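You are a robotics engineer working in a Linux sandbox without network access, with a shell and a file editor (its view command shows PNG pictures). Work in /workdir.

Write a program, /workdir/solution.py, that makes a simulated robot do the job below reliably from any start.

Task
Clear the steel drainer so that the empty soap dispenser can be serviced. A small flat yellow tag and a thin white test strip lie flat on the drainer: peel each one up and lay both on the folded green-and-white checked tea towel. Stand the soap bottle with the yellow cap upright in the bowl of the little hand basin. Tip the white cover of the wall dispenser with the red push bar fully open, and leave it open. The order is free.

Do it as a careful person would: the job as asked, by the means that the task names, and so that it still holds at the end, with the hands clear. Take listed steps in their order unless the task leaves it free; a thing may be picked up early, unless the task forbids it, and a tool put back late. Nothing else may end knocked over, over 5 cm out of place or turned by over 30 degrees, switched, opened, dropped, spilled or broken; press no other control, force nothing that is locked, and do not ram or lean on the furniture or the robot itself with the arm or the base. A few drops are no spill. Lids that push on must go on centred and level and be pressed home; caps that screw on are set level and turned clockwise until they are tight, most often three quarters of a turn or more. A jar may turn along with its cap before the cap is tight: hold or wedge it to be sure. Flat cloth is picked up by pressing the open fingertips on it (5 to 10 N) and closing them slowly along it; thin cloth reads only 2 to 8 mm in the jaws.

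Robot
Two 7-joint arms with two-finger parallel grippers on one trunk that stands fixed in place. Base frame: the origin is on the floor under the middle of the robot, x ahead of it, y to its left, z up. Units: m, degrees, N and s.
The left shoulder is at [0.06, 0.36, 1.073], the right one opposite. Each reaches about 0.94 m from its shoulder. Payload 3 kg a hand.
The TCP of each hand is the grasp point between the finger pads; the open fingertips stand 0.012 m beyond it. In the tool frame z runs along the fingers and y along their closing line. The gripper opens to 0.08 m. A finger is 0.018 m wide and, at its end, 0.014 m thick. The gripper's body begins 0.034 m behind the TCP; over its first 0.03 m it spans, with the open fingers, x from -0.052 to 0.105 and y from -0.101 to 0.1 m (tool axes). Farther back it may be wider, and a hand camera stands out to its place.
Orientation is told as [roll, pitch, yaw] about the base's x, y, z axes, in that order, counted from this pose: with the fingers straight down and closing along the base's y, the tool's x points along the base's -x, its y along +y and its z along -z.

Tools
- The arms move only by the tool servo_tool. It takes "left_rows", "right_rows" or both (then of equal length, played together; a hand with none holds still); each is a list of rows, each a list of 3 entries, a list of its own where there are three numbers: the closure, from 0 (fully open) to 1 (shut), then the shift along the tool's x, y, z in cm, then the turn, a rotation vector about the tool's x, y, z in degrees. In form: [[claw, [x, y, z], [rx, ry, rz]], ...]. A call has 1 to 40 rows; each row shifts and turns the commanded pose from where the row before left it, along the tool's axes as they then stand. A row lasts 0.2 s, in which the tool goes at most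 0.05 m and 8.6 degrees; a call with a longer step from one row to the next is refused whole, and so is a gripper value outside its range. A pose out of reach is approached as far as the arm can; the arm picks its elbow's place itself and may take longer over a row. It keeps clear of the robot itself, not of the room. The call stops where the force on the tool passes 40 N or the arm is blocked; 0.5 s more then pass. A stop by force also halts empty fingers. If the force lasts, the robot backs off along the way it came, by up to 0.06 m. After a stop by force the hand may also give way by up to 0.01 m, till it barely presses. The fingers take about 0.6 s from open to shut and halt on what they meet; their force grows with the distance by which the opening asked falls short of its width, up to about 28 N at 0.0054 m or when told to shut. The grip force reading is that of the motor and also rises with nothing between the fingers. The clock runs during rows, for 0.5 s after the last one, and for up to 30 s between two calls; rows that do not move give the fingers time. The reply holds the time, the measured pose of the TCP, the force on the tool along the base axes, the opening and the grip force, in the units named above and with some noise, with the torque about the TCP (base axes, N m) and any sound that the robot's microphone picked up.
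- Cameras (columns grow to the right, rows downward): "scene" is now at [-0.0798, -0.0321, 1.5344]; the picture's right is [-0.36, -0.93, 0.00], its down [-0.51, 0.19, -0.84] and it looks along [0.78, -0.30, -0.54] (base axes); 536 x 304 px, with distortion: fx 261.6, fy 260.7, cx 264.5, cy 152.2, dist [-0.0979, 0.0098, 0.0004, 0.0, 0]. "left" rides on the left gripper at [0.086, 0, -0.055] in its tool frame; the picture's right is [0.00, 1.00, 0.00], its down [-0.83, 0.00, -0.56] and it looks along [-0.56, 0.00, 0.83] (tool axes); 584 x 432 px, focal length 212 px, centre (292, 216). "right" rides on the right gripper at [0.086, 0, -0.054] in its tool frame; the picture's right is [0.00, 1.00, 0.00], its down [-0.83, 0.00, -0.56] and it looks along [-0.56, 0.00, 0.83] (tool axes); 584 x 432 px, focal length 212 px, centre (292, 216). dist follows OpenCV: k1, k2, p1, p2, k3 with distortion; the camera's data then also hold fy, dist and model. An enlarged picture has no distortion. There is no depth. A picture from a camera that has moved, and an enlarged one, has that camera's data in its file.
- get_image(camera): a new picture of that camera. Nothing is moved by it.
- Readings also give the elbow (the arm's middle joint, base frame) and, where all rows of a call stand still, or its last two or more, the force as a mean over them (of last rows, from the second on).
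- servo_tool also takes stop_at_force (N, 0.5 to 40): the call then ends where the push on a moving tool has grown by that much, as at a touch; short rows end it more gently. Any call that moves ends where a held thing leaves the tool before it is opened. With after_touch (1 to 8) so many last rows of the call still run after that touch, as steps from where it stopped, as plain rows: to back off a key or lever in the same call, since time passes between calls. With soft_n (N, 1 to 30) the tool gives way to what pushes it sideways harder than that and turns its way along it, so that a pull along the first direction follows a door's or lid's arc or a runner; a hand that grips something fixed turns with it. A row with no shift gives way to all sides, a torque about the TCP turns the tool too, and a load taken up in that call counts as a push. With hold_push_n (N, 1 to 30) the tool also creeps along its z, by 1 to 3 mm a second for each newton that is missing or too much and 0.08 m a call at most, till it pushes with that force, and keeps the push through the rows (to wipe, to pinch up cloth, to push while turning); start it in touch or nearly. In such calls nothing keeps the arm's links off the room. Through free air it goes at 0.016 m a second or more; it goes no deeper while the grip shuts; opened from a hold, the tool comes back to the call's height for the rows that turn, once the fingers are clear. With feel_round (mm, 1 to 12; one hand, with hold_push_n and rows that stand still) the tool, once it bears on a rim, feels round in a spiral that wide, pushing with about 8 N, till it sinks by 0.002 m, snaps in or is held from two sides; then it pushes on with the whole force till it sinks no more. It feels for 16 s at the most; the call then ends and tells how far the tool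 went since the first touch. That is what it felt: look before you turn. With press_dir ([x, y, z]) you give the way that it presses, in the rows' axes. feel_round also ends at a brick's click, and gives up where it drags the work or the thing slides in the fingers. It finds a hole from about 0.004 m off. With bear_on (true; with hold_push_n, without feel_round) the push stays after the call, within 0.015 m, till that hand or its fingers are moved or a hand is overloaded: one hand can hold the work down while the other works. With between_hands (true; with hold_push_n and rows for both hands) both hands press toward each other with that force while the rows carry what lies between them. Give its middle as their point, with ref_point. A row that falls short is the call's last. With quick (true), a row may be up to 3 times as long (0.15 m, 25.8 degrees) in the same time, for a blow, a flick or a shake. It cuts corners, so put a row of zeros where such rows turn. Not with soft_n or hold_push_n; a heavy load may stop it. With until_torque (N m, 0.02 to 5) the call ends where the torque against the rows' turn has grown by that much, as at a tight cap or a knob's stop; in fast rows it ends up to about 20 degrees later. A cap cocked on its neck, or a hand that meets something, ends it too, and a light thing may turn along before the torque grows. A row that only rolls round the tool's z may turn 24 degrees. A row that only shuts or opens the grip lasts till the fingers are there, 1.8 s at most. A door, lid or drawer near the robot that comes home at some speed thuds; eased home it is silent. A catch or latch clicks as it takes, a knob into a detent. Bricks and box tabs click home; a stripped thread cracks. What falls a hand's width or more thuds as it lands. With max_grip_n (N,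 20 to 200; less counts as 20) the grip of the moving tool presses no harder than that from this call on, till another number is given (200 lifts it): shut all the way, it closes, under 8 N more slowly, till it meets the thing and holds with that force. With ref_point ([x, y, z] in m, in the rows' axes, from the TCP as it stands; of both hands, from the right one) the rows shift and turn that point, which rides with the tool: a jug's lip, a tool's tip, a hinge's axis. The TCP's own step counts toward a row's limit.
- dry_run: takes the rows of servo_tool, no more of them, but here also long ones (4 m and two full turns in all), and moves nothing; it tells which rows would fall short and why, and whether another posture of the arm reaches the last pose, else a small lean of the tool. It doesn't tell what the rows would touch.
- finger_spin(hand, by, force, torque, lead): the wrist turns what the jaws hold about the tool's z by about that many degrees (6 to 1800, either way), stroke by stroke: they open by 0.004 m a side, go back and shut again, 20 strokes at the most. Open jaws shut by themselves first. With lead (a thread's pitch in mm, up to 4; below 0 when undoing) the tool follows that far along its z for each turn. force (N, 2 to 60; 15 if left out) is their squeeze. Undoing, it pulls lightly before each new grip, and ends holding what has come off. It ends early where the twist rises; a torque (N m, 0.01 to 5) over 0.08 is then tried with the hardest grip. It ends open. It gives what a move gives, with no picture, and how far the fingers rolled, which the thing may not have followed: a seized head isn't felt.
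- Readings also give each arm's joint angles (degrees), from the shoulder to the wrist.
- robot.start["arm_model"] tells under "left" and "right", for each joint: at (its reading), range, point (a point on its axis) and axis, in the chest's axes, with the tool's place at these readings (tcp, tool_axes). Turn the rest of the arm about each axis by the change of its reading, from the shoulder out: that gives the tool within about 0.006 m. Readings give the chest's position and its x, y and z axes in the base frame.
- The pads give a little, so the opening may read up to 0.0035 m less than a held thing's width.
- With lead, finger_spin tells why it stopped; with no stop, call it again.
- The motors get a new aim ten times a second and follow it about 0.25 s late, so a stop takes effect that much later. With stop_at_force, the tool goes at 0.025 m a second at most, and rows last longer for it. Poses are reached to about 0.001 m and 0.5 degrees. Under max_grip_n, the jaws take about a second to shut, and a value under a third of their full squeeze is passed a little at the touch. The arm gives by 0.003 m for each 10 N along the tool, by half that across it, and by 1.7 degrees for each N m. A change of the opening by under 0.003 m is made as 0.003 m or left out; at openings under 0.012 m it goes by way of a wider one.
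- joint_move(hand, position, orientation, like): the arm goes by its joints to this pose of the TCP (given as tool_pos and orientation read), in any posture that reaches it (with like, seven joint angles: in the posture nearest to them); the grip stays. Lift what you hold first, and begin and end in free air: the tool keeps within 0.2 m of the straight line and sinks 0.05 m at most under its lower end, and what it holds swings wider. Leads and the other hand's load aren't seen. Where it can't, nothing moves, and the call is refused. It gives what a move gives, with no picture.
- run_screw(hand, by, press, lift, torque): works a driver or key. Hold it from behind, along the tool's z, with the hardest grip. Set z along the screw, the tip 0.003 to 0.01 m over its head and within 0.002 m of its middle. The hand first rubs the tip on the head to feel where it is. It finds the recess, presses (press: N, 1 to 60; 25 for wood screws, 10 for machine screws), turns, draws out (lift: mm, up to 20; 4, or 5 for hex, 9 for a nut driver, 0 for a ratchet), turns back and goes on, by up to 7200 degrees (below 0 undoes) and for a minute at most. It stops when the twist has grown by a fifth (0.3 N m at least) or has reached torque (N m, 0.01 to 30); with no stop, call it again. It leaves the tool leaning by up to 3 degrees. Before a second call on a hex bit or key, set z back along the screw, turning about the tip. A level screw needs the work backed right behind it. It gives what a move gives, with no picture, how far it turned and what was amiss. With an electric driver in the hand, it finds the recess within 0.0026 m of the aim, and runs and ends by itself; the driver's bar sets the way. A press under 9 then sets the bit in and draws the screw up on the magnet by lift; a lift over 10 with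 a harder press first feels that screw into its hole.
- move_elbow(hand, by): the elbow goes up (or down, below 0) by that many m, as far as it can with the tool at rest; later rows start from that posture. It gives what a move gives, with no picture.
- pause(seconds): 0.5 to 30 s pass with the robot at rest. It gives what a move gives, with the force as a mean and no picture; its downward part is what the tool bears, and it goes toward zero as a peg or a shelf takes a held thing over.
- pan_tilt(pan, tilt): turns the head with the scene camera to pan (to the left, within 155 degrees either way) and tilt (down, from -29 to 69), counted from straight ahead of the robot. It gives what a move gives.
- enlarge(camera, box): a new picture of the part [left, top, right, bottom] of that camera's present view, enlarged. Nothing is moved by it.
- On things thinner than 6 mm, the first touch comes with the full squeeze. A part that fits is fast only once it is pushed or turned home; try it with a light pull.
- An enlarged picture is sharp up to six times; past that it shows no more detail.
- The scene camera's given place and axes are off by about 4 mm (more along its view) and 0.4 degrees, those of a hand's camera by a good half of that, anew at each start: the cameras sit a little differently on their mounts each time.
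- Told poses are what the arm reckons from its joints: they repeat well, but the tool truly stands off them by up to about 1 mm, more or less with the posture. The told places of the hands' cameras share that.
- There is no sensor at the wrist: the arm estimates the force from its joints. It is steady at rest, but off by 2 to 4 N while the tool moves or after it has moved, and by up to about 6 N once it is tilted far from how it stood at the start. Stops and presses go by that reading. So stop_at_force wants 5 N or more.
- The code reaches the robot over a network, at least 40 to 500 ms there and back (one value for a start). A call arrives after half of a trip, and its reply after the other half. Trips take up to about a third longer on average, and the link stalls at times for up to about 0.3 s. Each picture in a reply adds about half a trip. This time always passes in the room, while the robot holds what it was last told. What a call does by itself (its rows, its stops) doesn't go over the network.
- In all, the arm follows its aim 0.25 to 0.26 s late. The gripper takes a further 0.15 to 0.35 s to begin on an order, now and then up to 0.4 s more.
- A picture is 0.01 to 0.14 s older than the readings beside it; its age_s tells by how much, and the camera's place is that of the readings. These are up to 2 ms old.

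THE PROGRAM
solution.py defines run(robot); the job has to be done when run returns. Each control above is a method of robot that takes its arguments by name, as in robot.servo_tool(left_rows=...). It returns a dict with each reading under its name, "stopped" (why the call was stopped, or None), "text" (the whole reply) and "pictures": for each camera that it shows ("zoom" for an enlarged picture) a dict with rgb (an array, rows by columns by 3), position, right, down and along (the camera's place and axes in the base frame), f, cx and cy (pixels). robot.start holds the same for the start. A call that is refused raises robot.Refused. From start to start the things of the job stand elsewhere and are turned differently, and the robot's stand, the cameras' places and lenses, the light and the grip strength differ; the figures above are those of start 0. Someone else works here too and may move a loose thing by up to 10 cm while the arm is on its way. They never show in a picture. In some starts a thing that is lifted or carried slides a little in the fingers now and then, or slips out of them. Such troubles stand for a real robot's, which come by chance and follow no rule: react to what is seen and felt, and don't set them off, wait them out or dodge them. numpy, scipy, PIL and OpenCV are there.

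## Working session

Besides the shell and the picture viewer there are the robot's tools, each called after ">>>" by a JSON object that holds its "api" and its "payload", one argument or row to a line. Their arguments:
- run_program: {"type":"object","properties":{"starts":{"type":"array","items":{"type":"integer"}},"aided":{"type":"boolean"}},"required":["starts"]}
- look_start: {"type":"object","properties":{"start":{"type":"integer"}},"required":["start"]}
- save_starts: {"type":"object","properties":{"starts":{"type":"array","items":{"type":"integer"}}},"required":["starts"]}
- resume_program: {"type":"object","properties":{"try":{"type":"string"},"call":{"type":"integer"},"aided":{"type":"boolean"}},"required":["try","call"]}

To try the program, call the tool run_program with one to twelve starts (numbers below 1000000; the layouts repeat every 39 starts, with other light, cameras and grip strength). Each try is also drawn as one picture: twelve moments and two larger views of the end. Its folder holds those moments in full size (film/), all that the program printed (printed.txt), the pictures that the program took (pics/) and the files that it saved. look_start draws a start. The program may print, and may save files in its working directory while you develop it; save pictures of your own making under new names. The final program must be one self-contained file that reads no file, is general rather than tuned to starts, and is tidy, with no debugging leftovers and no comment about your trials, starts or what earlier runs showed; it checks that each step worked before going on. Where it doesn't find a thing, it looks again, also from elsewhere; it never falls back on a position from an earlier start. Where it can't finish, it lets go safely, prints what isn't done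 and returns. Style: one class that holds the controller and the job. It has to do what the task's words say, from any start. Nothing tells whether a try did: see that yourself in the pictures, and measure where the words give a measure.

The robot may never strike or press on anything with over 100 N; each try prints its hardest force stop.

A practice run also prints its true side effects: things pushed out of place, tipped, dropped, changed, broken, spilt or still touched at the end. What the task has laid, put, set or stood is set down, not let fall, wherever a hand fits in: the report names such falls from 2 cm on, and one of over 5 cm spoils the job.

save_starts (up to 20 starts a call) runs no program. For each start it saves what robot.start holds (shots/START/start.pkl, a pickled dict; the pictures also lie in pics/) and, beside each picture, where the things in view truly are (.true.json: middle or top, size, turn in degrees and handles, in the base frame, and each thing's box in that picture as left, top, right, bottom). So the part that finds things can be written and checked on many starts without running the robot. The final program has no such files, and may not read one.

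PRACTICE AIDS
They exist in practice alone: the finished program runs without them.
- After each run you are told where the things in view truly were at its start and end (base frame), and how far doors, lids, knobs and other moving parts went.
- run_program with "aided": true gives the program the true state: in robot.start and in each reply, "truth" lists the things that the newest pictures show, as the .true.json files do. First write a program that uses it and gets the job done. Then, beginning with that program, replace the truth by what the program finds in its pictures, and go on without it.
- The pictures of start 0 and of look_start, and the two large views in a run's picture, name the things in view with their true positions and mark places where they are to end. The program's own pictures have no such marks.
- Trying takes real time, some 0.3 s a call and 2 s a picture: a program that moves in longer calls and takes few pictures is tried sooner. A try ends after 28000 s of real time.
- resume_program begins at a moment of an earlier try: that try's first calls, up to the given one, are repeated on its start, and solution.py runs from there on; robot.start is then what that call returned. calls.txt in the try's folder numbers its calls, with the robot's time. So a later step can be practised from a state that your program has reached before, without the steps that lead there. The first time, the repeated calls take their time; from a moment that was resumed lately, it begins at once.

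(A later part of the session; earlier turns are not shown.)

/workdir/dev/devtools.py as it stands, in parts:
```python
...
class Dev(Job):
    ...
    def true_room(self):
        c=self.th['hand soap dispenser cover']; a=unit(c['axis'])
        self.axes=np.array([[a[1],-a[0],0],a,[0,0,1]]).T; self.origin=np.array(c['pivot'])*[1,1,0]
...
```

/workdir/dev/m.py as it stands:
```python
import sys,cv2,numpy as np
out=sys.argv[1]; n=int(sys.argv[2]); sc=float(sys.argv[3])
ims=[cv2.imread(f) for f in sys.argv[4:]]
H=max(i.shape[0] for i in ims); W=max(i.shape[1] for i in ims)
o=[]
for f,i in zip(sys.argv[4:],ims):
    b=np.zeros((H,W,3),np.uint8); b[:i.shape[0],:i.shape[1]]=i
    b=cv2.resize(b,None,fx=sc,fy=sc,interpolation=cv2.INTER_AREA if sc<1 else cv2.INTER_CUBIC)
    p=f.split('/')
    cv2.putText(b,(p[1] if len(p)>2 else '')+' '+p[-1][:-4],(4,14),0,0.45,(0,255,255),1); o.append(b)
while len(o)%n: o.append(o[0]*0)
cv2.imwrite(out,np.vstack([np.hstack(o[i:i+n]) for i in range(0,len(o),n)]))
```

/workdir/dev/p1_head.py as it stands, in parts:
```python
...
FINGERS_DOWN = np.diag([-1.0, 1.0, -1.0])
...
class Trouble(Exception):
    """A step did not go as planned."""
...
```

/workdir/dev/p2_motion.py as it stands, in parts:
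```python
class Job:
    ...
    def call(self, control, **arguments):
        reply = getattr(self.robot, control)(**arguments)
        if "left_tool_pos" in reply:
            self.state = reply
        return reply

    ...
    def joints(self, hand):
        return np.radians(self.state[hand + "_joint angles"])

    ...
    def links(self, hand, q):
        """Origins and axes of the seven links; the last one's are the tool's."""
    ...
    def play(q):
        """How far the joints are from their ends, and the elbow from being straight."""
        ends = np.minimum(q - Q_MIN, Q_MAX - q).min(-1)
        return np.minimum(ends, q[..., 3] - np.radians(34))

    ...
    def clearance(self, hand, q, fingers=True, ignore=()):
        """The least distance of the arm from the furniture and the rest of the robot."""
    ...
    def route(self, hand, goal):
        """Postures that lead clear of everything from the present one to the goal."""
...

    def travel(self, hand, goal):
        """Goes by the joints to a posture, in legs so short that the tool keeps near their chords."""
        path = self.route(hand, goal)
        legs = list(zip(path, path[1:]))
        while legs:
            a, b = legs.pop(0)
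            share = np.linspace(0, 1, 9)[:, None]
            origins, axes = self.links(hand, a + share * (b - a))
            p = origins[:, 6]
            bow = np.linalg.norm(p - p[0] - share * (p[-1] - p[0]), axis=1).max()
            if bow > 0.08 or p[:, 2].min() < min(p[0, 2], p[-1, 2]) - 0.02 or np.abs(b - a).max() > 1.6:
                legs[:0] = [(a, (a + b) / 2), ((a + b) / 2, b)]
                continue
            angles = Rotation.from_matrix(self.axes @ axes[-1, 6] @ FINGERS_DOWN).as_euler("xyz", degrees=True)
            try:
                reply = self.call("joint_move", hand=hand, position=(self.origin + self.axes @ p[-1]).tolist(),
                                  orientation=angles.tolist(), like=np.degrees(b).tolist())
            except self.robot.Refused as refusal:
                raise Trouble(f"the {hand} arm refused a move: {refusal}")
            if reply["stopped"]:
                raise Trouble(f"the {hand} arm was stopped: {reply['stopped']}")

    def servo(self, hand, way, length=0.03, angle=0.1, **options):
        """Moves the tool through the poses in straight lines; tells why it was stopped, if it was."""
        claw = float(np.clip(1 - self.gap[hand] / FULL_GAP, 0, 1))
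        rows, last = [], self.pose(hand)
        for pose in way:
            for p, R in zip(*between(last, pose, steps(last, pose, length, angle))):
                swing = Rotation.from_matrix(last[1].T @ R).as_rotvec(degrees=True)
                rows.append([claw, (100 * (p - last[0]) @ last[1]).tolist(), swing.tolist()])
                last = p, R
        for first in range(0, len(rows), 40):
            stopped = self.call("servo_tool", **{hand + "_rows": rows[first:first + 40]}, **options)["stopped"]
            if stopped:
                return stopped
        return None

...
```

```bash
cd /workdir; cat dev/p1_head.py dev/p2_motion.py dev/devtools.py > solution.py; cat >> solution.py <<'E'
def run(robot):
    j=Dev(robot); j.true_room()
    def jm(h,b,quiet=False):
        o,a=j.links(h,b); ang=Rotation.from_matrix(j.axes@a[6]@FINGERS_DOWN).as_euler('xyz',degrees=True)
        a0=j.joints(h); s=np.linspace(0,1,20)[:,None]; clr=j.clearance(h,a0+s*(b-a0)).min()
        P=j.links(h,a0+s*(b-a0))[0]; p=P[:,6]; bow=np.linalg.norm(p-p[0]-s*(p[-1]-p[0]),axis=1).max(); sink=min(p[0,2],p[-1,2])-p[:,2].min()
        info=f"{np.degrees(a0).round()} {np.degrees(b).round()} {o[6].round(2)} clr {clr:.3f} bow {bow:.2f} sink {sink:.2f}"
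        try: d=robot.joint_move(hand=h,position=(j.origin+j.axes@o[6]).tolist(),orientation=ang.tolist(),like=np.degrees(b).tolist())
        except robot.Refused as e: print('refused',info,e); return False
        dq=np.abs(np.degrees(b)-d[h+'_joint angles']).max(); dt=d['t']-j.state['t']; mv=np.degrees(np.abs(b-a0).max())
        stats.append((dq,dt,mv))
        if not quiet or dq>10 or d['stopped']: print('ok     ',info,'dq %.0f dt %.1f move %.0f'%(dq,dt,mv),d['stopped'],d[h+'_joint angles'] if dq>10 else '')
        j.state=d; return True
    stats=[]
    h='right'
    jm('left',np.radians([-20,-30,0,110,0,90,-20]))
    for q in [[43,-17,-13,79,-73,117,0],[37,-14,-3,68,-36,126,20],[43,-17,-13,79,-73,117,0],[41,-16,-9,75,-60,120,7],[43,-17,-13,79,-73,117,0],[30,-12,8,57,2,134,39],[43,-17,-13,79,-73,117,0]]:
        jm(h,np.radians(q))
    n=0
    while n<150:
        q=j.joints(h)+j.random.normal(0,0.6,7)
        if j.play(q)<0.3 or abs(q[1])>1.15 or abs(q[0])>1.6: continue
        p=j.links(h,q)[0][6]
        if not(0.95<p[2]<1.6 and p[0]>-0.7): continue
        a=j.joints(h); s=np.linspace(0,1,20)[:,None]
        if j.clearance(h,a+s*(q-a)).min()<0.02: continue
        p=j.links(h,a+s*(q-a))[0][:,6]
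        if np.linalg.norm(p-p[0]-s*(p[-1]-p[0]),axis=1).max()>0.12 or min(p[0,2],p[-1,2])-p[:,2].min()>0.03: continue
        jm(h,q,True); n+=1
    print(np.percentile(np.array(stats)[:,0],[25,50,75,90,100]))
E
```

```text
(no output)
```

>>> {"api": "run_program", "payload": {
  "starts": [7],
  "aided": true
}}

```text
start 7: the program ran to its end; ended at 365 s after 158 calls; force stops 0; side effects: none; picture: runs/013_start7/film.png
truly, at the start (base frame, m): plastic code tag middle [0.604, 0.078, 0.913], turned 51.0 degrees; folded tea towel middle [0.748, 0.235, 0.92], turned -62.0 degrees; sanitiser test stick middle [0.366, 0.135, 0.914], turned 179.0 degrees; hand soap refill middle [0.516, 0.27, 0.984], turned 149.0 degrees; hand basin top [0.768, -0.287, 0.78], turned -90.0 degrees; hand soap dispenser cover middle [0.879, -0.208, 1.306], turned to 0.0 degrees (shut 0.0, open 85.0)
truly, at the end (base frame, m): plastic code tag middle [0.604, 0.078, 0.913], turned 51.0 degrees; folded tea towel middle [0.748, 0.235, 0.92], turned -62.0 degrees; sanitiser test stick middle [0.366, 0.135, 0.914], turned 179.0 degrees; hand soap refill middle [0.516, 0.27, 0.984], turned 149.0 degrees; hand basin top [0.768, -0.287, 0.78], turned -90.0 degrees; hand soap dispenser cover middle [0.879, -0.208, 1.306], turned to 0.0 degrees (shut 0.0, open 85.0)
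truly, parts that move: hand soap dispenser cover turns from 0 (shut) to 85 (open) degrees: 0 at the start, 0 to 0 on the way, 0 at the end; hand soap push bar slides from 0 (shut) to 12 (open) mm: -0 at the start, -0 to -0 on the way, -0 at the end; hand sanitiser dispenser cover turns from 0 (shut) to 85 (open) degrees: 0 at the start, 0 to 0 on the way, 0 at the end; hand sanitiser push bar slides from 0 (shut) to 12 (open) mm: -0 at the start, -0 to -0 on the way, -0 at the end; upper linen drawer slides from 0 (shut) to 336 (open) mm: 0 at the start, 0 to 0 on the way, 0 at the end
     [-32. -33.  38. 113. -75. 129.  86.] [ -47.   -4.   73.  126. -124.   98.   23.] [-0.31 -0.05  1.32] clr 0.082 bow 0.06 sink 0.00 dq 43 dt 2.8 move 63 None [-71.0, -46.4, 80.3, 122.7, -98.4, 63.1, 34.1]
ok      [-56. -32.  79. 144. -98.  60.  52.] [ -79.  -37.  131.   87. -118.   95.  -24.] [-0.46  0.42  1.37] clr 0.047 bow 0.08 sink 0.00 dq 127 dt 4.2 move 75 None [47.7, 28.9, 21.2, 89.9, -152.1, 112.7, -38.6]
ok      [ 23. -12.  12. 100. -95.  97. -78.] [  25.    0.  -10.   91.  -92.  117. -121.] [-0.38 -0.25  1.47] clr 0.072 bow 0.02 sink 0.00 dq 14 dt 2.1 move 43 None [11.5, 0.4, 3.4, 90.4, -92.0, 117.5, -121.0]
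refused [  -2.  -21.   52.  113.  -57.  144. -173.] [ -14.   13.   45.  125. -105.  159. -186.] [-0.46 -0.12  1.28] clr 0.070 bow 0.02 sink 0.00 it found no way there; nothing moved
refused [ -36.   -7.   72.   94.  -56.  163. -170.] [  -8.    9.   61.  145.  -85.  154. -181.] [-0.55 -0.04  1.19] clr 0.053 bow 0.02 sink 0.00 it found no way there; nothing moved
refused [  33.  -17.   16.   98. -102.  143. -167.] [  18.   -4.   37.  106. -133.  110. -161.] [-0.47  0.18  1.54] clr 0.053 bow 0.03 sink 0.00 it found no way there; nothing moved
refused [  35.  -54.  -26.  118.  -74.   87. -126.] [  39.  -11.  -13.  127. -127.  121. -120.] [-0.4  -0.13  1.42] clr 0.134 bow 0.04 sink 0.00 it found no way there; nothing moved
refused [  6.   3. -16.  75. 109. 146. -77.] [ -11.  -11.   37.  104.  134.  149. -116.] [-0.68  0.15  1.57] clr 0.049 bow 0.02 sink 0.00 it found no way there; nothing moved
refused [-10.  -6.  40. 110. 112. 144. -21.] [ 24.  34. -10. 134. 145. 159.  -1.] [-0.43  0.08  1.11] clr 0.058 bow 0.07 sink 0.00 it found no way there; nothing moved
ok      [-32.   2.  62. 120.  44. 129. -26.] [-62. -55.  26. 122.  99. 159. -23.] [-0.68  0.08  1.42] clr 0.052 bow 0.06 sink 0.00 dq 38 dt 2.6 move 57 None [-23.5, -44.2, 13.7, 122.1, 79.4, 132.6, -22.1]
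ok      [ 47. -13. -30.  89.  27. 106.  44.] [ 77. -64. -40. 111. -20. 109.   3.] [-0.55 -0.16  1.34] clr 0.101 bow 0.05 sink 0.00 dq 24 dt 2.4 move 51 None [53.6, -48.4, -36.9, 111.8, -5.4, 104.2, -15.7]
refused [ 14. -47.  -6. 124. -81. 123. -44.] [ 15. -23.  46. 118. -85. 123. -18.] [-0.6   0.08  1.45] clr 0.049 bow 0.06 sink 0.00 it found no way there; nothing moved
refused [ 14. -47.  -6. 124. -81. 123. -44.] [ -10.  -29.   -9.  128. -138.   84.  -26.] [-0.5  -0.44  1.53] clr 0.082 bow 0.04 sink 0.00 it found no way there; nothing moved
[  0.7661   1.8992   3.5392   6.0871 126.6277]
```

```bash
cd /workdir; D=$(ls -d runs/* | tail -1); cut -c1-250 $D/printed.txt | tr -s ' ' | head -12; wc -l $D/printed.txt
```

```text
ok [ 40. -8. 2. 54. 0. 135. 42.] [-20. -30. 0. 110. 0. 90. -20.] [-0.5 0.7 1.35] clr 0.037 bow 0.07 sink 0.00 dq 1 dt 2.6 move 62 None 
refused [ 30. -12. 8. 57. 2. 134. 39.] [ 43. -17. -13. 79. -73. 117. 0.] [-0.49 -0.21 1.57] clr 0.125 bow 0.04 sink 0.01 it found no way there; nothing moved
ok [ 30. -12. 8. 57. 2. 134. 39.] [ 37. -14. -3. 68. -36. 126. 20.] [-0.53 -0.08 1.52] clr 0.125 bow 0.01 sink 0.01 dq 0 dt 2.3 move 38 None 
ok [ 37. -14. -3. 68. -36. 126. 20.] [ 43. -17. -13. 79. -73. 117. 0.] [-0.49 -0.21 1.57] clr 0.163 bow 0.01 sink 0.00 dq 2 dt 1.9 move 37 None 
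ok [ 45. -17. -15. 79. -74. 118. 0.] [ 41. -16. -9. 75. -60. 120. 7.] [-0.5 -0.16 1.55] clr 0.173 bow 0.00 sink 0.00 dq 1 dt 1.3 move 14 None 
ok [ 42. -16. -10. 75. -60. 120. 7.] [ 43. -17. -13. 79. -73. 117. 0.] [-0.49 -0.21 1.57] clr 0.174 bow 0.00 sink 0.00 dq 2 dt 1.4 move 13 None 
ok [ 45. -17. -14. 79. -73. 118. 0.] [ 30. -12. 8. 57. 2. 134. 39.] [-0.64 0.06 1.52] clr 0.123 bow 0.04 sink 0.01 dq 0 dt 2.8 move 75 None 
refused [ 30. -12. 8. 57. 2. 134. 39.] [ 43. -17. -13. 79. -73. 117. 0.] [-0.49 -0.21 1.57] clr 0.124 bow 0.04 sink 0.01 it found no way there; nothing moved
ok [ 30. -12. 8. 57. 2. 134. 39.] [ 75. 0. -34. 57. 25. 90. 53.] [-0.53 0.27 1.56] clr 0.112 bow 0.02 sink 0.00 dq 79 dt 4.7 move 45 None [106.2, 28.0, -112.4, 53.7, 73.6, 107.6, 40.3]
ok [ 106. 28. -112. 54. 74. 108. 40.] [ 89. 39. -121. 108. 119. 129. -35.] [-0.4 0.04 1.42] clr 0.064 bow 0.04 sink 0.00 dq 90 dt 3.4 move 76 None [34.2, -14.6, -30.9, 107.1, 77.1, 87.7, -40.6]
refused [ 2. -18. -40. 107. 135. 43. -29.] [ 7. -37. -44. 152. 102. 109. 35.] [-0.54 -0.22 1.35] clr 0.031 bow 0.05 sink 0.00 it found no way there; nothing moved
refused [-81. -47. 2. 151. 78. 68. -76.] [ -72. -24. -8. 152. 96. 128. -104.] [-0.63 -0.38 1.29] clr 0.080 bow 0.04 sink 0.01 it found no way there; nothing moved
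30 runs/013_start7/printed.txt
```

```bash
cd /workdir; python3 - <<'E'
s=open('solution.py').read()
s=s.replace("while n<150:","while n<70:").replace("        jm(h,q,True); n+=1","""        n+=1
        k=int(np.ceil(np.abs(q-a).max()/np.radians(25)))
        for i in range(1,k+1):
            if not jm(h,a+(q-a)*i/k,True): break""").replace("    for q in [[43,-17,-13,79,-73,117,0],[37","    for q in [] and [[43,-17,-13,79,-73,117,0],[37").replace("print(np.percentile","print(len(stats),np.percentile")
open('solution.py','w').write(s)
E
```

```text
(no output)
```

>>> {"api": "run_program", "payload": {
  "starts": [7],
  "aided": true
}}

```text
start 7: the program ran to its end; ended at 272 s after 166 calls; force stops 0; side effects: none; picture: runs/014_start7/film.png
truly, at the start (base frame, m): plastic code tag middle [0.604, 0.078, 0.913], turned 51.0 degrees; folded tea towel middle [0.748, 0.235, 0.92], turned -62.0 degrees; sanitiser test stick middle [0.366, 0.135, 0.914], turned 179.0 degrees; hand soap refill middle [0.516, 0.27, 0.984], turned 149.0 degrees; hand basin top [0.768, -0.287, 0.78], turned -90.0 degrees; hand soap dispenser cover middle [0.879, -0.208, 1.306], turned to 0.0 degrees (shut 0.0, open 85.0)
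truly, at the end (base frame, m): plastic code tag middle [0.604, 0.078, 0.913], turned 51.0 degrees; folded tea towel middle [0.748, 0.235, 0.92], turned -62.0 degrees; sanitiser test stick middle [0.366, 0.135, 0.914], turned 179.0 degrees; hand soap refill middle [0.507, 0.295, 0.984], turned 143.0 degrees; hand basin top [0.768, -0.287, 0.78], turned -90.0 degrees; hand soap dispenser cover middle [0.879, -0.208, 1.306], turned to 0.0 degrees (shut 0.0, open 85.0)
truly, parts that move: hand soap dispenser cover turns from 0 (shut) to 85 (open) degrees: 0 at the start, 0 to 0 on the way, 0 at the end; hand soap push bar slides from 0 (shut) to 12 (open) mm: -0 at the start, -0 to -0 on the way, -0 at the end; hand sanitiser push bar slides from 0 (shut) to 12 (open) mm: -0 at the start, -0 to -0 on the way, -0 at the end; hand sanitiser dispenser cover turns from 0 (shut) to 85 (open) degrees: 0 at the start, 0 to 0 on the way, 0 at the end; upper linen drawer slides from 0 (shut) to 336 (open) mm: 0 at the start, 0 to 0 on the way, 0 at the end; lower linen drawer slides from 0 (shut) to 336 (open) mm: 0 at the start, 0 to 0 on the way, 0 at the end
ok      [ 40.  -8.   2.  54.   0. 135.  42.] [-20. -30.   0. 110.   0.  90. -20.] [-0.5   0.7   1.35] clr 0.037 bow 0.07 sink 0.00 dq 1 dt 2.6 move 62 None 
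ok      [ 48.  -5. -10.  57.  14. 112.  46.] [ 75.   1. -33.  57.  25.  90.  53.] [-0.53  0.27  1.55] clr 0.111 bow 0.01 sink 0.00 dq 26 dt 1.6 move 26 None [49.1, 0.6, -7.3, 57.0, 24.7, 90.3, 53.0]
ok      [-28.  -6. -40. 106. 135.  90.  13.] [-15.  -2. -55. 100. 137.  90. -10.] [-0.56 -0.65  1.55] clr 0.176 bow 0.00 sink 0.00 dq 15 dt 1.6 move 23 None [-29.6, -1.4, -40.8, 100.3, 137.7, 90.3, -9.9]
ok      [ -61.   45.  110.  112.  107.  135. -164.] [ -43.   60.  118.  117.  101.  105. -171.] [-0.64  0.1   1.57] clr 0.066 bow 0.01 sink 0.00 dq 16 dt 2.1 move 30 None [-53.9, 44.0, 116.3, 117.9, 115.4, 121.0, -166.4]
ok      [ -36.    6.   -3.   94.   94.  142. -162.] [ -28.   -0.  -18.  101.   90.  138. -140.] [-0.47 -0.28  1.42] clr 0.061 bow 0.00 sink 0.00 dq 11 dt 1.5 move 22 None [-38.8, -0.4, -6.4, 101.5, 90.2, 138.3, -140.4]
ok      [-38.   8.  28.  88.  90. 121. -46.] [-37.  -3.   3. 100.  78. 104. -28.] [-0.35 -0.24  1.38] clr 0.048 bow 0.02 sink 0.00 dq 11 dt 1.6 move 25 None [-48.2, -3.7, 13.7, 100.1, 78.6, 104.2, -28.2]
ok      [-37.  -2.  65. 112.  11. 110.  63.] [-60.   0.  67.  97.  17. 124.  41.] [-0.48 -0.04  1.22] clr 0.130 bow 0.01 sink 0.00 dq 15 dt 2.2 move 23 None [-45.1, 0.2, 51.9, 96.6, 16.8, 124.3, 41.2]
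ok      [ -3.   9.  26.  90. -10. 118. -32.] [ 12.  -0.  20.  88. -24. 111. -49.] [-0.42  0.02  1.28] clr 0.048 bow 0.01 sink 0.00 dq 10 dt 1.4 move 17 None [1.6, -0.3, 30.4, 88.7, -24.2, 110.4, -48.9]
166 [ 0.6824  1.2859  2.5157  5.058  26.1389]
```

```bash
cd /workdir; cat runs/013_start7/printed.txt | tr -s ' ' | sed -n '13,19p' | cut -c1-200
```

```text
ok [ 32. 5. -94. 101. 49. 31. -129.] [ 41. -59. -56. 90. -40. 68. -71.] [-0.57 -0.65 1.44] clr 0.045 bow 0.11 sink 0.00 dq 50 dt 2.7 move 89 None [14.0, -27.3, -62.2, 92.0, 9.8, 59.0, -99.2]
ok [ 23. -21. 8. 111. 43. 63. -32.] [ 71. -57. -22. 134. 49. 36. -54.] [-0.6 0.11 1.48] clr 0.111 bow 0.04 sink 0.00 dq 26 dt 1.8 move 48 None [44.9, -50.2, -11.1, 131.3, 69.7, 52.8, -65.1]
ok [ -21. -42. 17. 121. -24. 105. -180.] [ -18. -50. 37. 134. -61. 39. -163.] [-0.46 0.02 1.4 ] clr 0.054 bow 0.07 sink 0.00 dq 54 dt 2.9 move 66 None [36.6, -34.1, 6.2, 131.3, -88.6, 71.9, -154.3]
ok [ 50. 0. 19. 133. -116. 144. -16.] [ 48. -55. -17. 148. -137. 132. 2.] [-0.63 -0.28 1.49] clr 0.127 bow 0.06 sink 0.00 dq 35 dt 3.2 move 55 None [12.5, -50.7, 3.5, 145.5, -114.4, 111.3, 16.0]
ok [-32. -33. 38. 113. -75. 129. 86.] [ -47. -4. 73. 126. -124. 98. 23.] [-0.31 -0.05 1.32] clr 0.082 bow 0.06 sink 0.00 dq 43 dt 2.8 move 63 None [-71.0, -46.4, 80.3, 122.7, -98.4, 63.1, 34.1]
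ok [-56. -32. 79. 144. -98. 60. 52.] [ -79. -37. 131. 87. -118. 95. -24.] [-0.46 0.42 1.37] clr 0.047 bow 0.08 sink 0.00 dq 127 dt 4.2 move 75 None [47.7, 28.9, 21.2, 89.9, -152.1, 112.7, -38.6]
ok [ 23. -12. 12. 100. -95. 97. -78.] [ 25. 0. -10. 91. -92. 117. -121.] [-0.38 -0.25 1.47] clr 0.072 bow 0.02 sink 0.00 dq 14 dt 2.1 move 43 None [11.5, 0.4, 3.4, 90.4, -92.0, 117.5, -121.0]
```

```bash
cd /workdir; python3 - <<'E'
s=open('dev/p2_motion.py').read()
a=s.index("    def travel("); b=s.index("    def servo(")
s=s[:a]+'''    def travel(self, hand, goal):
        """Goes by the joints to a posture, in legs so short that the arm keeps to the planned way."""
        for longest in np.radians([32, 24, 16, 16]):
            path = self.route(hand, goal)
            stops = [a + (b - a) * share for a, b in zip(path, path[1:])
                     for share in np.linspace(0, 1, 1 + int(np.ceil(np.abs(b - a).max() / longest)))[1:]]
            if all(self.leg(hand, q) for q in stops):
                return
        raise Trouble(f"the {hand} arm does not reach the planned posture")

    def leg(self, hand, q):
        origins, axes = self.links(hand, q)
        angles = Rotation.from_matrix(self.axes @ axes[6] @ FINGERS_DOWN).as_euler("xyz", degrees=True)
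        try:
            reply = self.call("joint_move", hand=hand, position=(self.origin + self.axes @ origins[6]).tolist(),
                              orientation=angles.tolist(), like=np.degrees(q).tolist())
        except self.robot.Refused:
            return False
        if reply["stopped"]:
            raise Trouble(f"the {hand} arm was stopped: {reply['stopped']}")
        return np.linalg.norm(self.links(hand, self.joints(hand))[0] - origins, axis=1).max() < 0.035

'''+s[b:]
open('dev/p2_motion.py','w').write(s)
E
cat dev/p1_head.py dev/p2_motion.py dev/devtools.py > solution.py; sed -n '/^def run/,$p' runs/010_start7/solution.py >> solution.py
```

```text
(no output)
```

>>> {"api": "run_program", "payload": {
  "starts": [7],
  "aided": true
}}

```text
start 7: the program ran to its end; ended at 44 s after 34 calls; force stops 0; side effects: none; picture: runs/015_start7/film.png
truly, at the start (base frame, m): plastic code tag middle [0.604, 0.078, 0.913], turned 51.0 degrees; folded tea towel middle [0.748, 0.235, 0.92], turned -62.0 degrees; sanitiser test stick middle [0.366, 0.135, 0.914], turned 179.0 degrees; hand soap refill middle [0.516, 0.27, 0.984], turned 149.0 degrees; hand basin top [0.768, -0.287, 0.78], turned -90.0 degrees; hand soap dispenser cover middle [0.879, -0.208, 1.306], turned to 0.0 degrees (shut 0.0, open 85.0)
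truly, at the end (base frame, m): plastic code tag middle [0.604, 0.078, 0.913], turned 51.0 degrees; folded tea towel middle [0.748, 0.235, 0.92], turned -62.0 degrees; sanitiser test stick middle [0.366, 0.135, 0.914], turned 179.0 degrees; hand soap refill middle [0.516, 0.27, 0.984], turned 149.0 degrees; hand basin top [0.768, -0.287, 0.78], turned -90.0 degrees; hand soap dispenser cover middle [0.837, -0.208, 1.354], turned to 34.0 degrees (shut 0.0, open 85.0); hand soap push bar middle [0.736, -0.208, 1.271], slid to -0.0 (shut 0.0, open 0.012); hand sanitiser push bar middle [0.841, -0.386, 1.18], slid to -0.0 (shut 0.0, open 0.012); hand sanitiser dispenser cover middle [0.879, -0.386, 1.306], turned to 0.0 degrees (shut 0.0, open 85.0); blue plaster pack middle [0.878, -0.042, 1.397], turned -90.0 degrees; large hand sanitiser refill middle [0.9, -0.352, 0.989], turned -94.0 degrees; wound wipe pack middle [0.915, -0.013, 1.398], turned -90.0 degrees
truly, parts that move: hand soap dispenser cover turns from 0 (shut) to 85 (open) degrees: 0 at the start, 0 to 39.1 on the way, 34 at the end; hand sanitiser dispenser cover turns from 0 (shut) to 85 (open) degrees: 0 at the start, 0 to 0 on the way, 0 at the end; hand sanitiser push bar slides from 0 (shut) to 12 (open) mm: -0 at the start, -0 to -0 on the way, -0 at the end; hand soap push bar slides from 0 (shut) to 12 (open) mm: -0 at the start, -0 to 0.1 on the way, -0 at the end
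0.0 None
  t21.6 servo r [-0.0967  0.0001  1.1472] q [30, 26, -19, 93, -127, 36, -38] F [ 1.   0.1 -3.3] g 0.0 26.7 clr 0.006
2
     TRUE soap dispenser cover [-0.061  0.     1.308] yaw 0 tilt None now 1.9 None
     TRUE soap push [-0.103  0.     1.183] yaw 0 tilt None now -0.0 None
  t23.1 servo r [-0.1051  0.      1.1514] q [31, 24, -19, 95, -128, 37, -38] F [ 0.5  1.  -1.3] g 0.0 27.5 clr 0.014
4
     TRUE soap dispenser cover [-0.065  0.     1.31 ] yaw 0 tilt None now 3.9 None
     TRUE soap push [-0.111  0.     1.187] yaw 0 tilt None now -0.0 None
  t24.7 servo r [-0.1133 -0.0005  1.155 ] q [31, 23, -19, 97, -127, 36, -38] F [ 1.3  0.6 -0.6] g 0.0 26.9 clr 0.022
6
     TRUE soap dispenser cover [-0.067  0.     1.312] yaw 0 tilt None now 5.5 None
     TRUE soap push [-0.116  0.     1.19 ] yaw 0 tilt None now -0.0 None
  t26.4 servo r [-0.1294 -0.0002  1.1626] q [32, 19, -19, 100, -128, 37, -38] F [ 0.5 -0.7 -0.4] g 0.0 26.9 clr 0.039
10
     TRUE soap dispenser cover [-0.072  0.     1.316] yaw 0 tilt None now 9.0 None
     TRUE soap push [-0.129  0.     1.198] yaw 0 tilt None now -0.0 None
  t28.3 servo r [-0.1486  0.0002  1.1745] q [33, 16, -19, 104, -128, 39, -39] F [ 0.9 -0.5 -2. ] g 0.0 27.4 clr 0.056
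15
     TRUE soap dispenser cover [-0.079  0.     1.323] yaw 0 tilt None now 13.9 None
     TRUE soap push [-0.146  0.     1.21 ] yaw 0 tilt None now -0.0 None
  t30.2 servo r [-0.1671  0.0005  1.1884] q [34, 12, -19, 108, -127, 40, -41] F [-1.7 -0.5 -3.8] g 0.0 26.9 clr 0.073
20
     TRUE soap dispenser cover [-0.085  0.     1.33 ] yaw 0 tilt None now 19.1 None
     TRUE soap push [-0.162  0.     1.223] yaw 0 tilt None now 0.0001 None
  t32.6 servo r [-0.1985 -0.0005  1.2218] q [35, 4, -18, 113, -126, 40, -45] F [ 1.1 -0.2  0.7] g 0.0 27.1 clr 0.104
30
     TRUE soap dispenser cover [-0.096  0.     1.346] yaw 0 tilt None now 29.4 None
     TRUE soap push [-0.191  0.     1.255] yaw 0 tilt None now -0.0 None
  t34.9 servo r [-0.2243 -0.0001  1.2574] q [35, -2, -17, 116, -122, 40, -51] F [ 2.   0.6 -0.4] g 0.0 27.0 clr 0.129
40
     TRUE soap dispenser cover [-0.103  0.     1.363] yaw 0 tilt None now 39.1 None
     TRUE soap push [-0.212  0.     1.289] yaw 0 tilt None now -0.0 None
  t39.2 servo r [-0.3448  0.0005  1.217 ] q [39, -20, -13, 140, -123, 52, -50] F [ 0.9 -0.7  1.6] g 0.0 27.5 clr 0.183
     TRUE soap dispenser cover [-0.1    0.     1.354] yaw 0 tilt None now 34.0 None
     TRUE soap push [-0.201  0.     1.271] yaw 0 tilt None now -0.0 None
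```

```bash
cd /workdir; D=$(ls -d runs/* | tail -1); P=$D/pics; cut -c1-260 $D/printed.txt | head -24; python3 dev/m.py view/a.png 4 0.75 $(ls $P/*.png | grep -v 000_ | sed -n '1p;2p;8p;$p')
```

```text
right (-15, 0, 180) 0.017822534054517745 32.43323133882812 [  38.2155   10.4662  -20.6483  117.4291 -131.5668   46.3987  -33.5   ] 0.7701191902160645
  t2.1 servo r [-0.6349  0.0617  1.5191] q [30, -12, 8, 57, 2, 134, 39] F [0.  0.  0.1] g 0.0 27.4 clr 0.037
  t3.7 joint r [-0.5567 -0.0297  1.5125] q [33, -13, 2, 64, -22, 129, 26] F [0.  0.4 0.4] g 0.0 27.3 clr 0.104 dq 1
  t5.3 joint r [-0.5088 -0.1307  1.5308] q [36, -15, -5, 72, -47, 122, 13] F [ 0.9 -1.2 -0.3] g 0.0 27.0 clr 0.110 dq 2
  t6.9 joint r [-0.4859 -0.2164  1.5702] q [39, -17, -11, 79, -72, 116, 0] F [0.7 0.2 0.4] g 0.0 27.2 clr 0.152 dq 4
  t8.8 joint r [-0.3851 -0.2635  1.5335] q [34, -14, -18, 92, -85, 95, -14] F [ 1.5 -0.1  1.2] g 0.0 27.2 clr 0.106 dq 2
  t10.4 joint r [-0.3033 -0.3033  1.4455] q [29, -12, -24, 105, -98, 73, -28] F [ 0.7 -0.8  1. ] g 0.0 27.1 clr 0.084 dq 5
  t11.8 joint r [-0.2109 -0.1427  1.3219] q [30, -1, -19, 111, -115, 61, -31] F [ 1.3 -1.1  1.1] g 0.0 27.3 clr 0.078 dq 5
solution.py:358: UserWarning: Gimbal lock detected. Setting third angle to zero since it is not possible to uniquely determine all angles.
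  if all(self.leg(hand, q) for q in stops):
  t13.2 joint r [-0.1998 -0.0001  1.1293] q [37, 10, -19, 117, -132, 47, -34] F [0.6 0.4 0.7] g 0.0 26.9 clr 0.085 dq 2
  t15.8 servo r [-0.0884 -0.0001  1.1304] q [30, 29, -19, 91, -127, 36, -36] F [0.5 0.5 0.7] g 0.0 27.5 clr 0.006
  t19.1 servo r [-0.0884  0.0004  1.1439] q [30, 28, -19, 91, -128, 35, -37] F [ 0.5 -0.2 -1.7] g 0.0 27.1 clr -0.000 stopped in row 10 (right hand): the force on the tool change..
  t20.1 servo r [-0.0914  0.      1.1447] q [30, 27, -19, 92, -127, 36, -38] F [ 2.3 -0.3 -2.6] g 0.0 27.2 clr 0.001
1
     TRUE soap dispenser cover [-0.059  0.     1.306] yaw 0 tilt None now 0.6 None
     TRUE soap push [-0.098  0.     1.181] yaw 0 tilt None now -0.0 None
  t21.6 servo r [-0.0967  0.0001  1.1472] q [30, 26, -19, 93, -127, 36, -38] F [ 1.   0.1 -3.3] g 0.0 26.7 clr 0.006
2
     TRUE soap dispenser cover [-0.061  0.     1.308] yaw 0 tilt None now 1.9 None
     TRUE soap push [-0.103  0.     1.183] yaw 0 tilt None now -0.0 None
  t23.1 servo r [-0.1051  0.      1.1514] q [31, 24, -19, 95, -128, 37, -38] F [ 0.5  1.  -1.3] g 0.0 27.5 clr 0.014
4
     TRUE soap dispenser cover [-0.065  0.     1.31 ] yaw 0 tilt None now 3.9 None
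```

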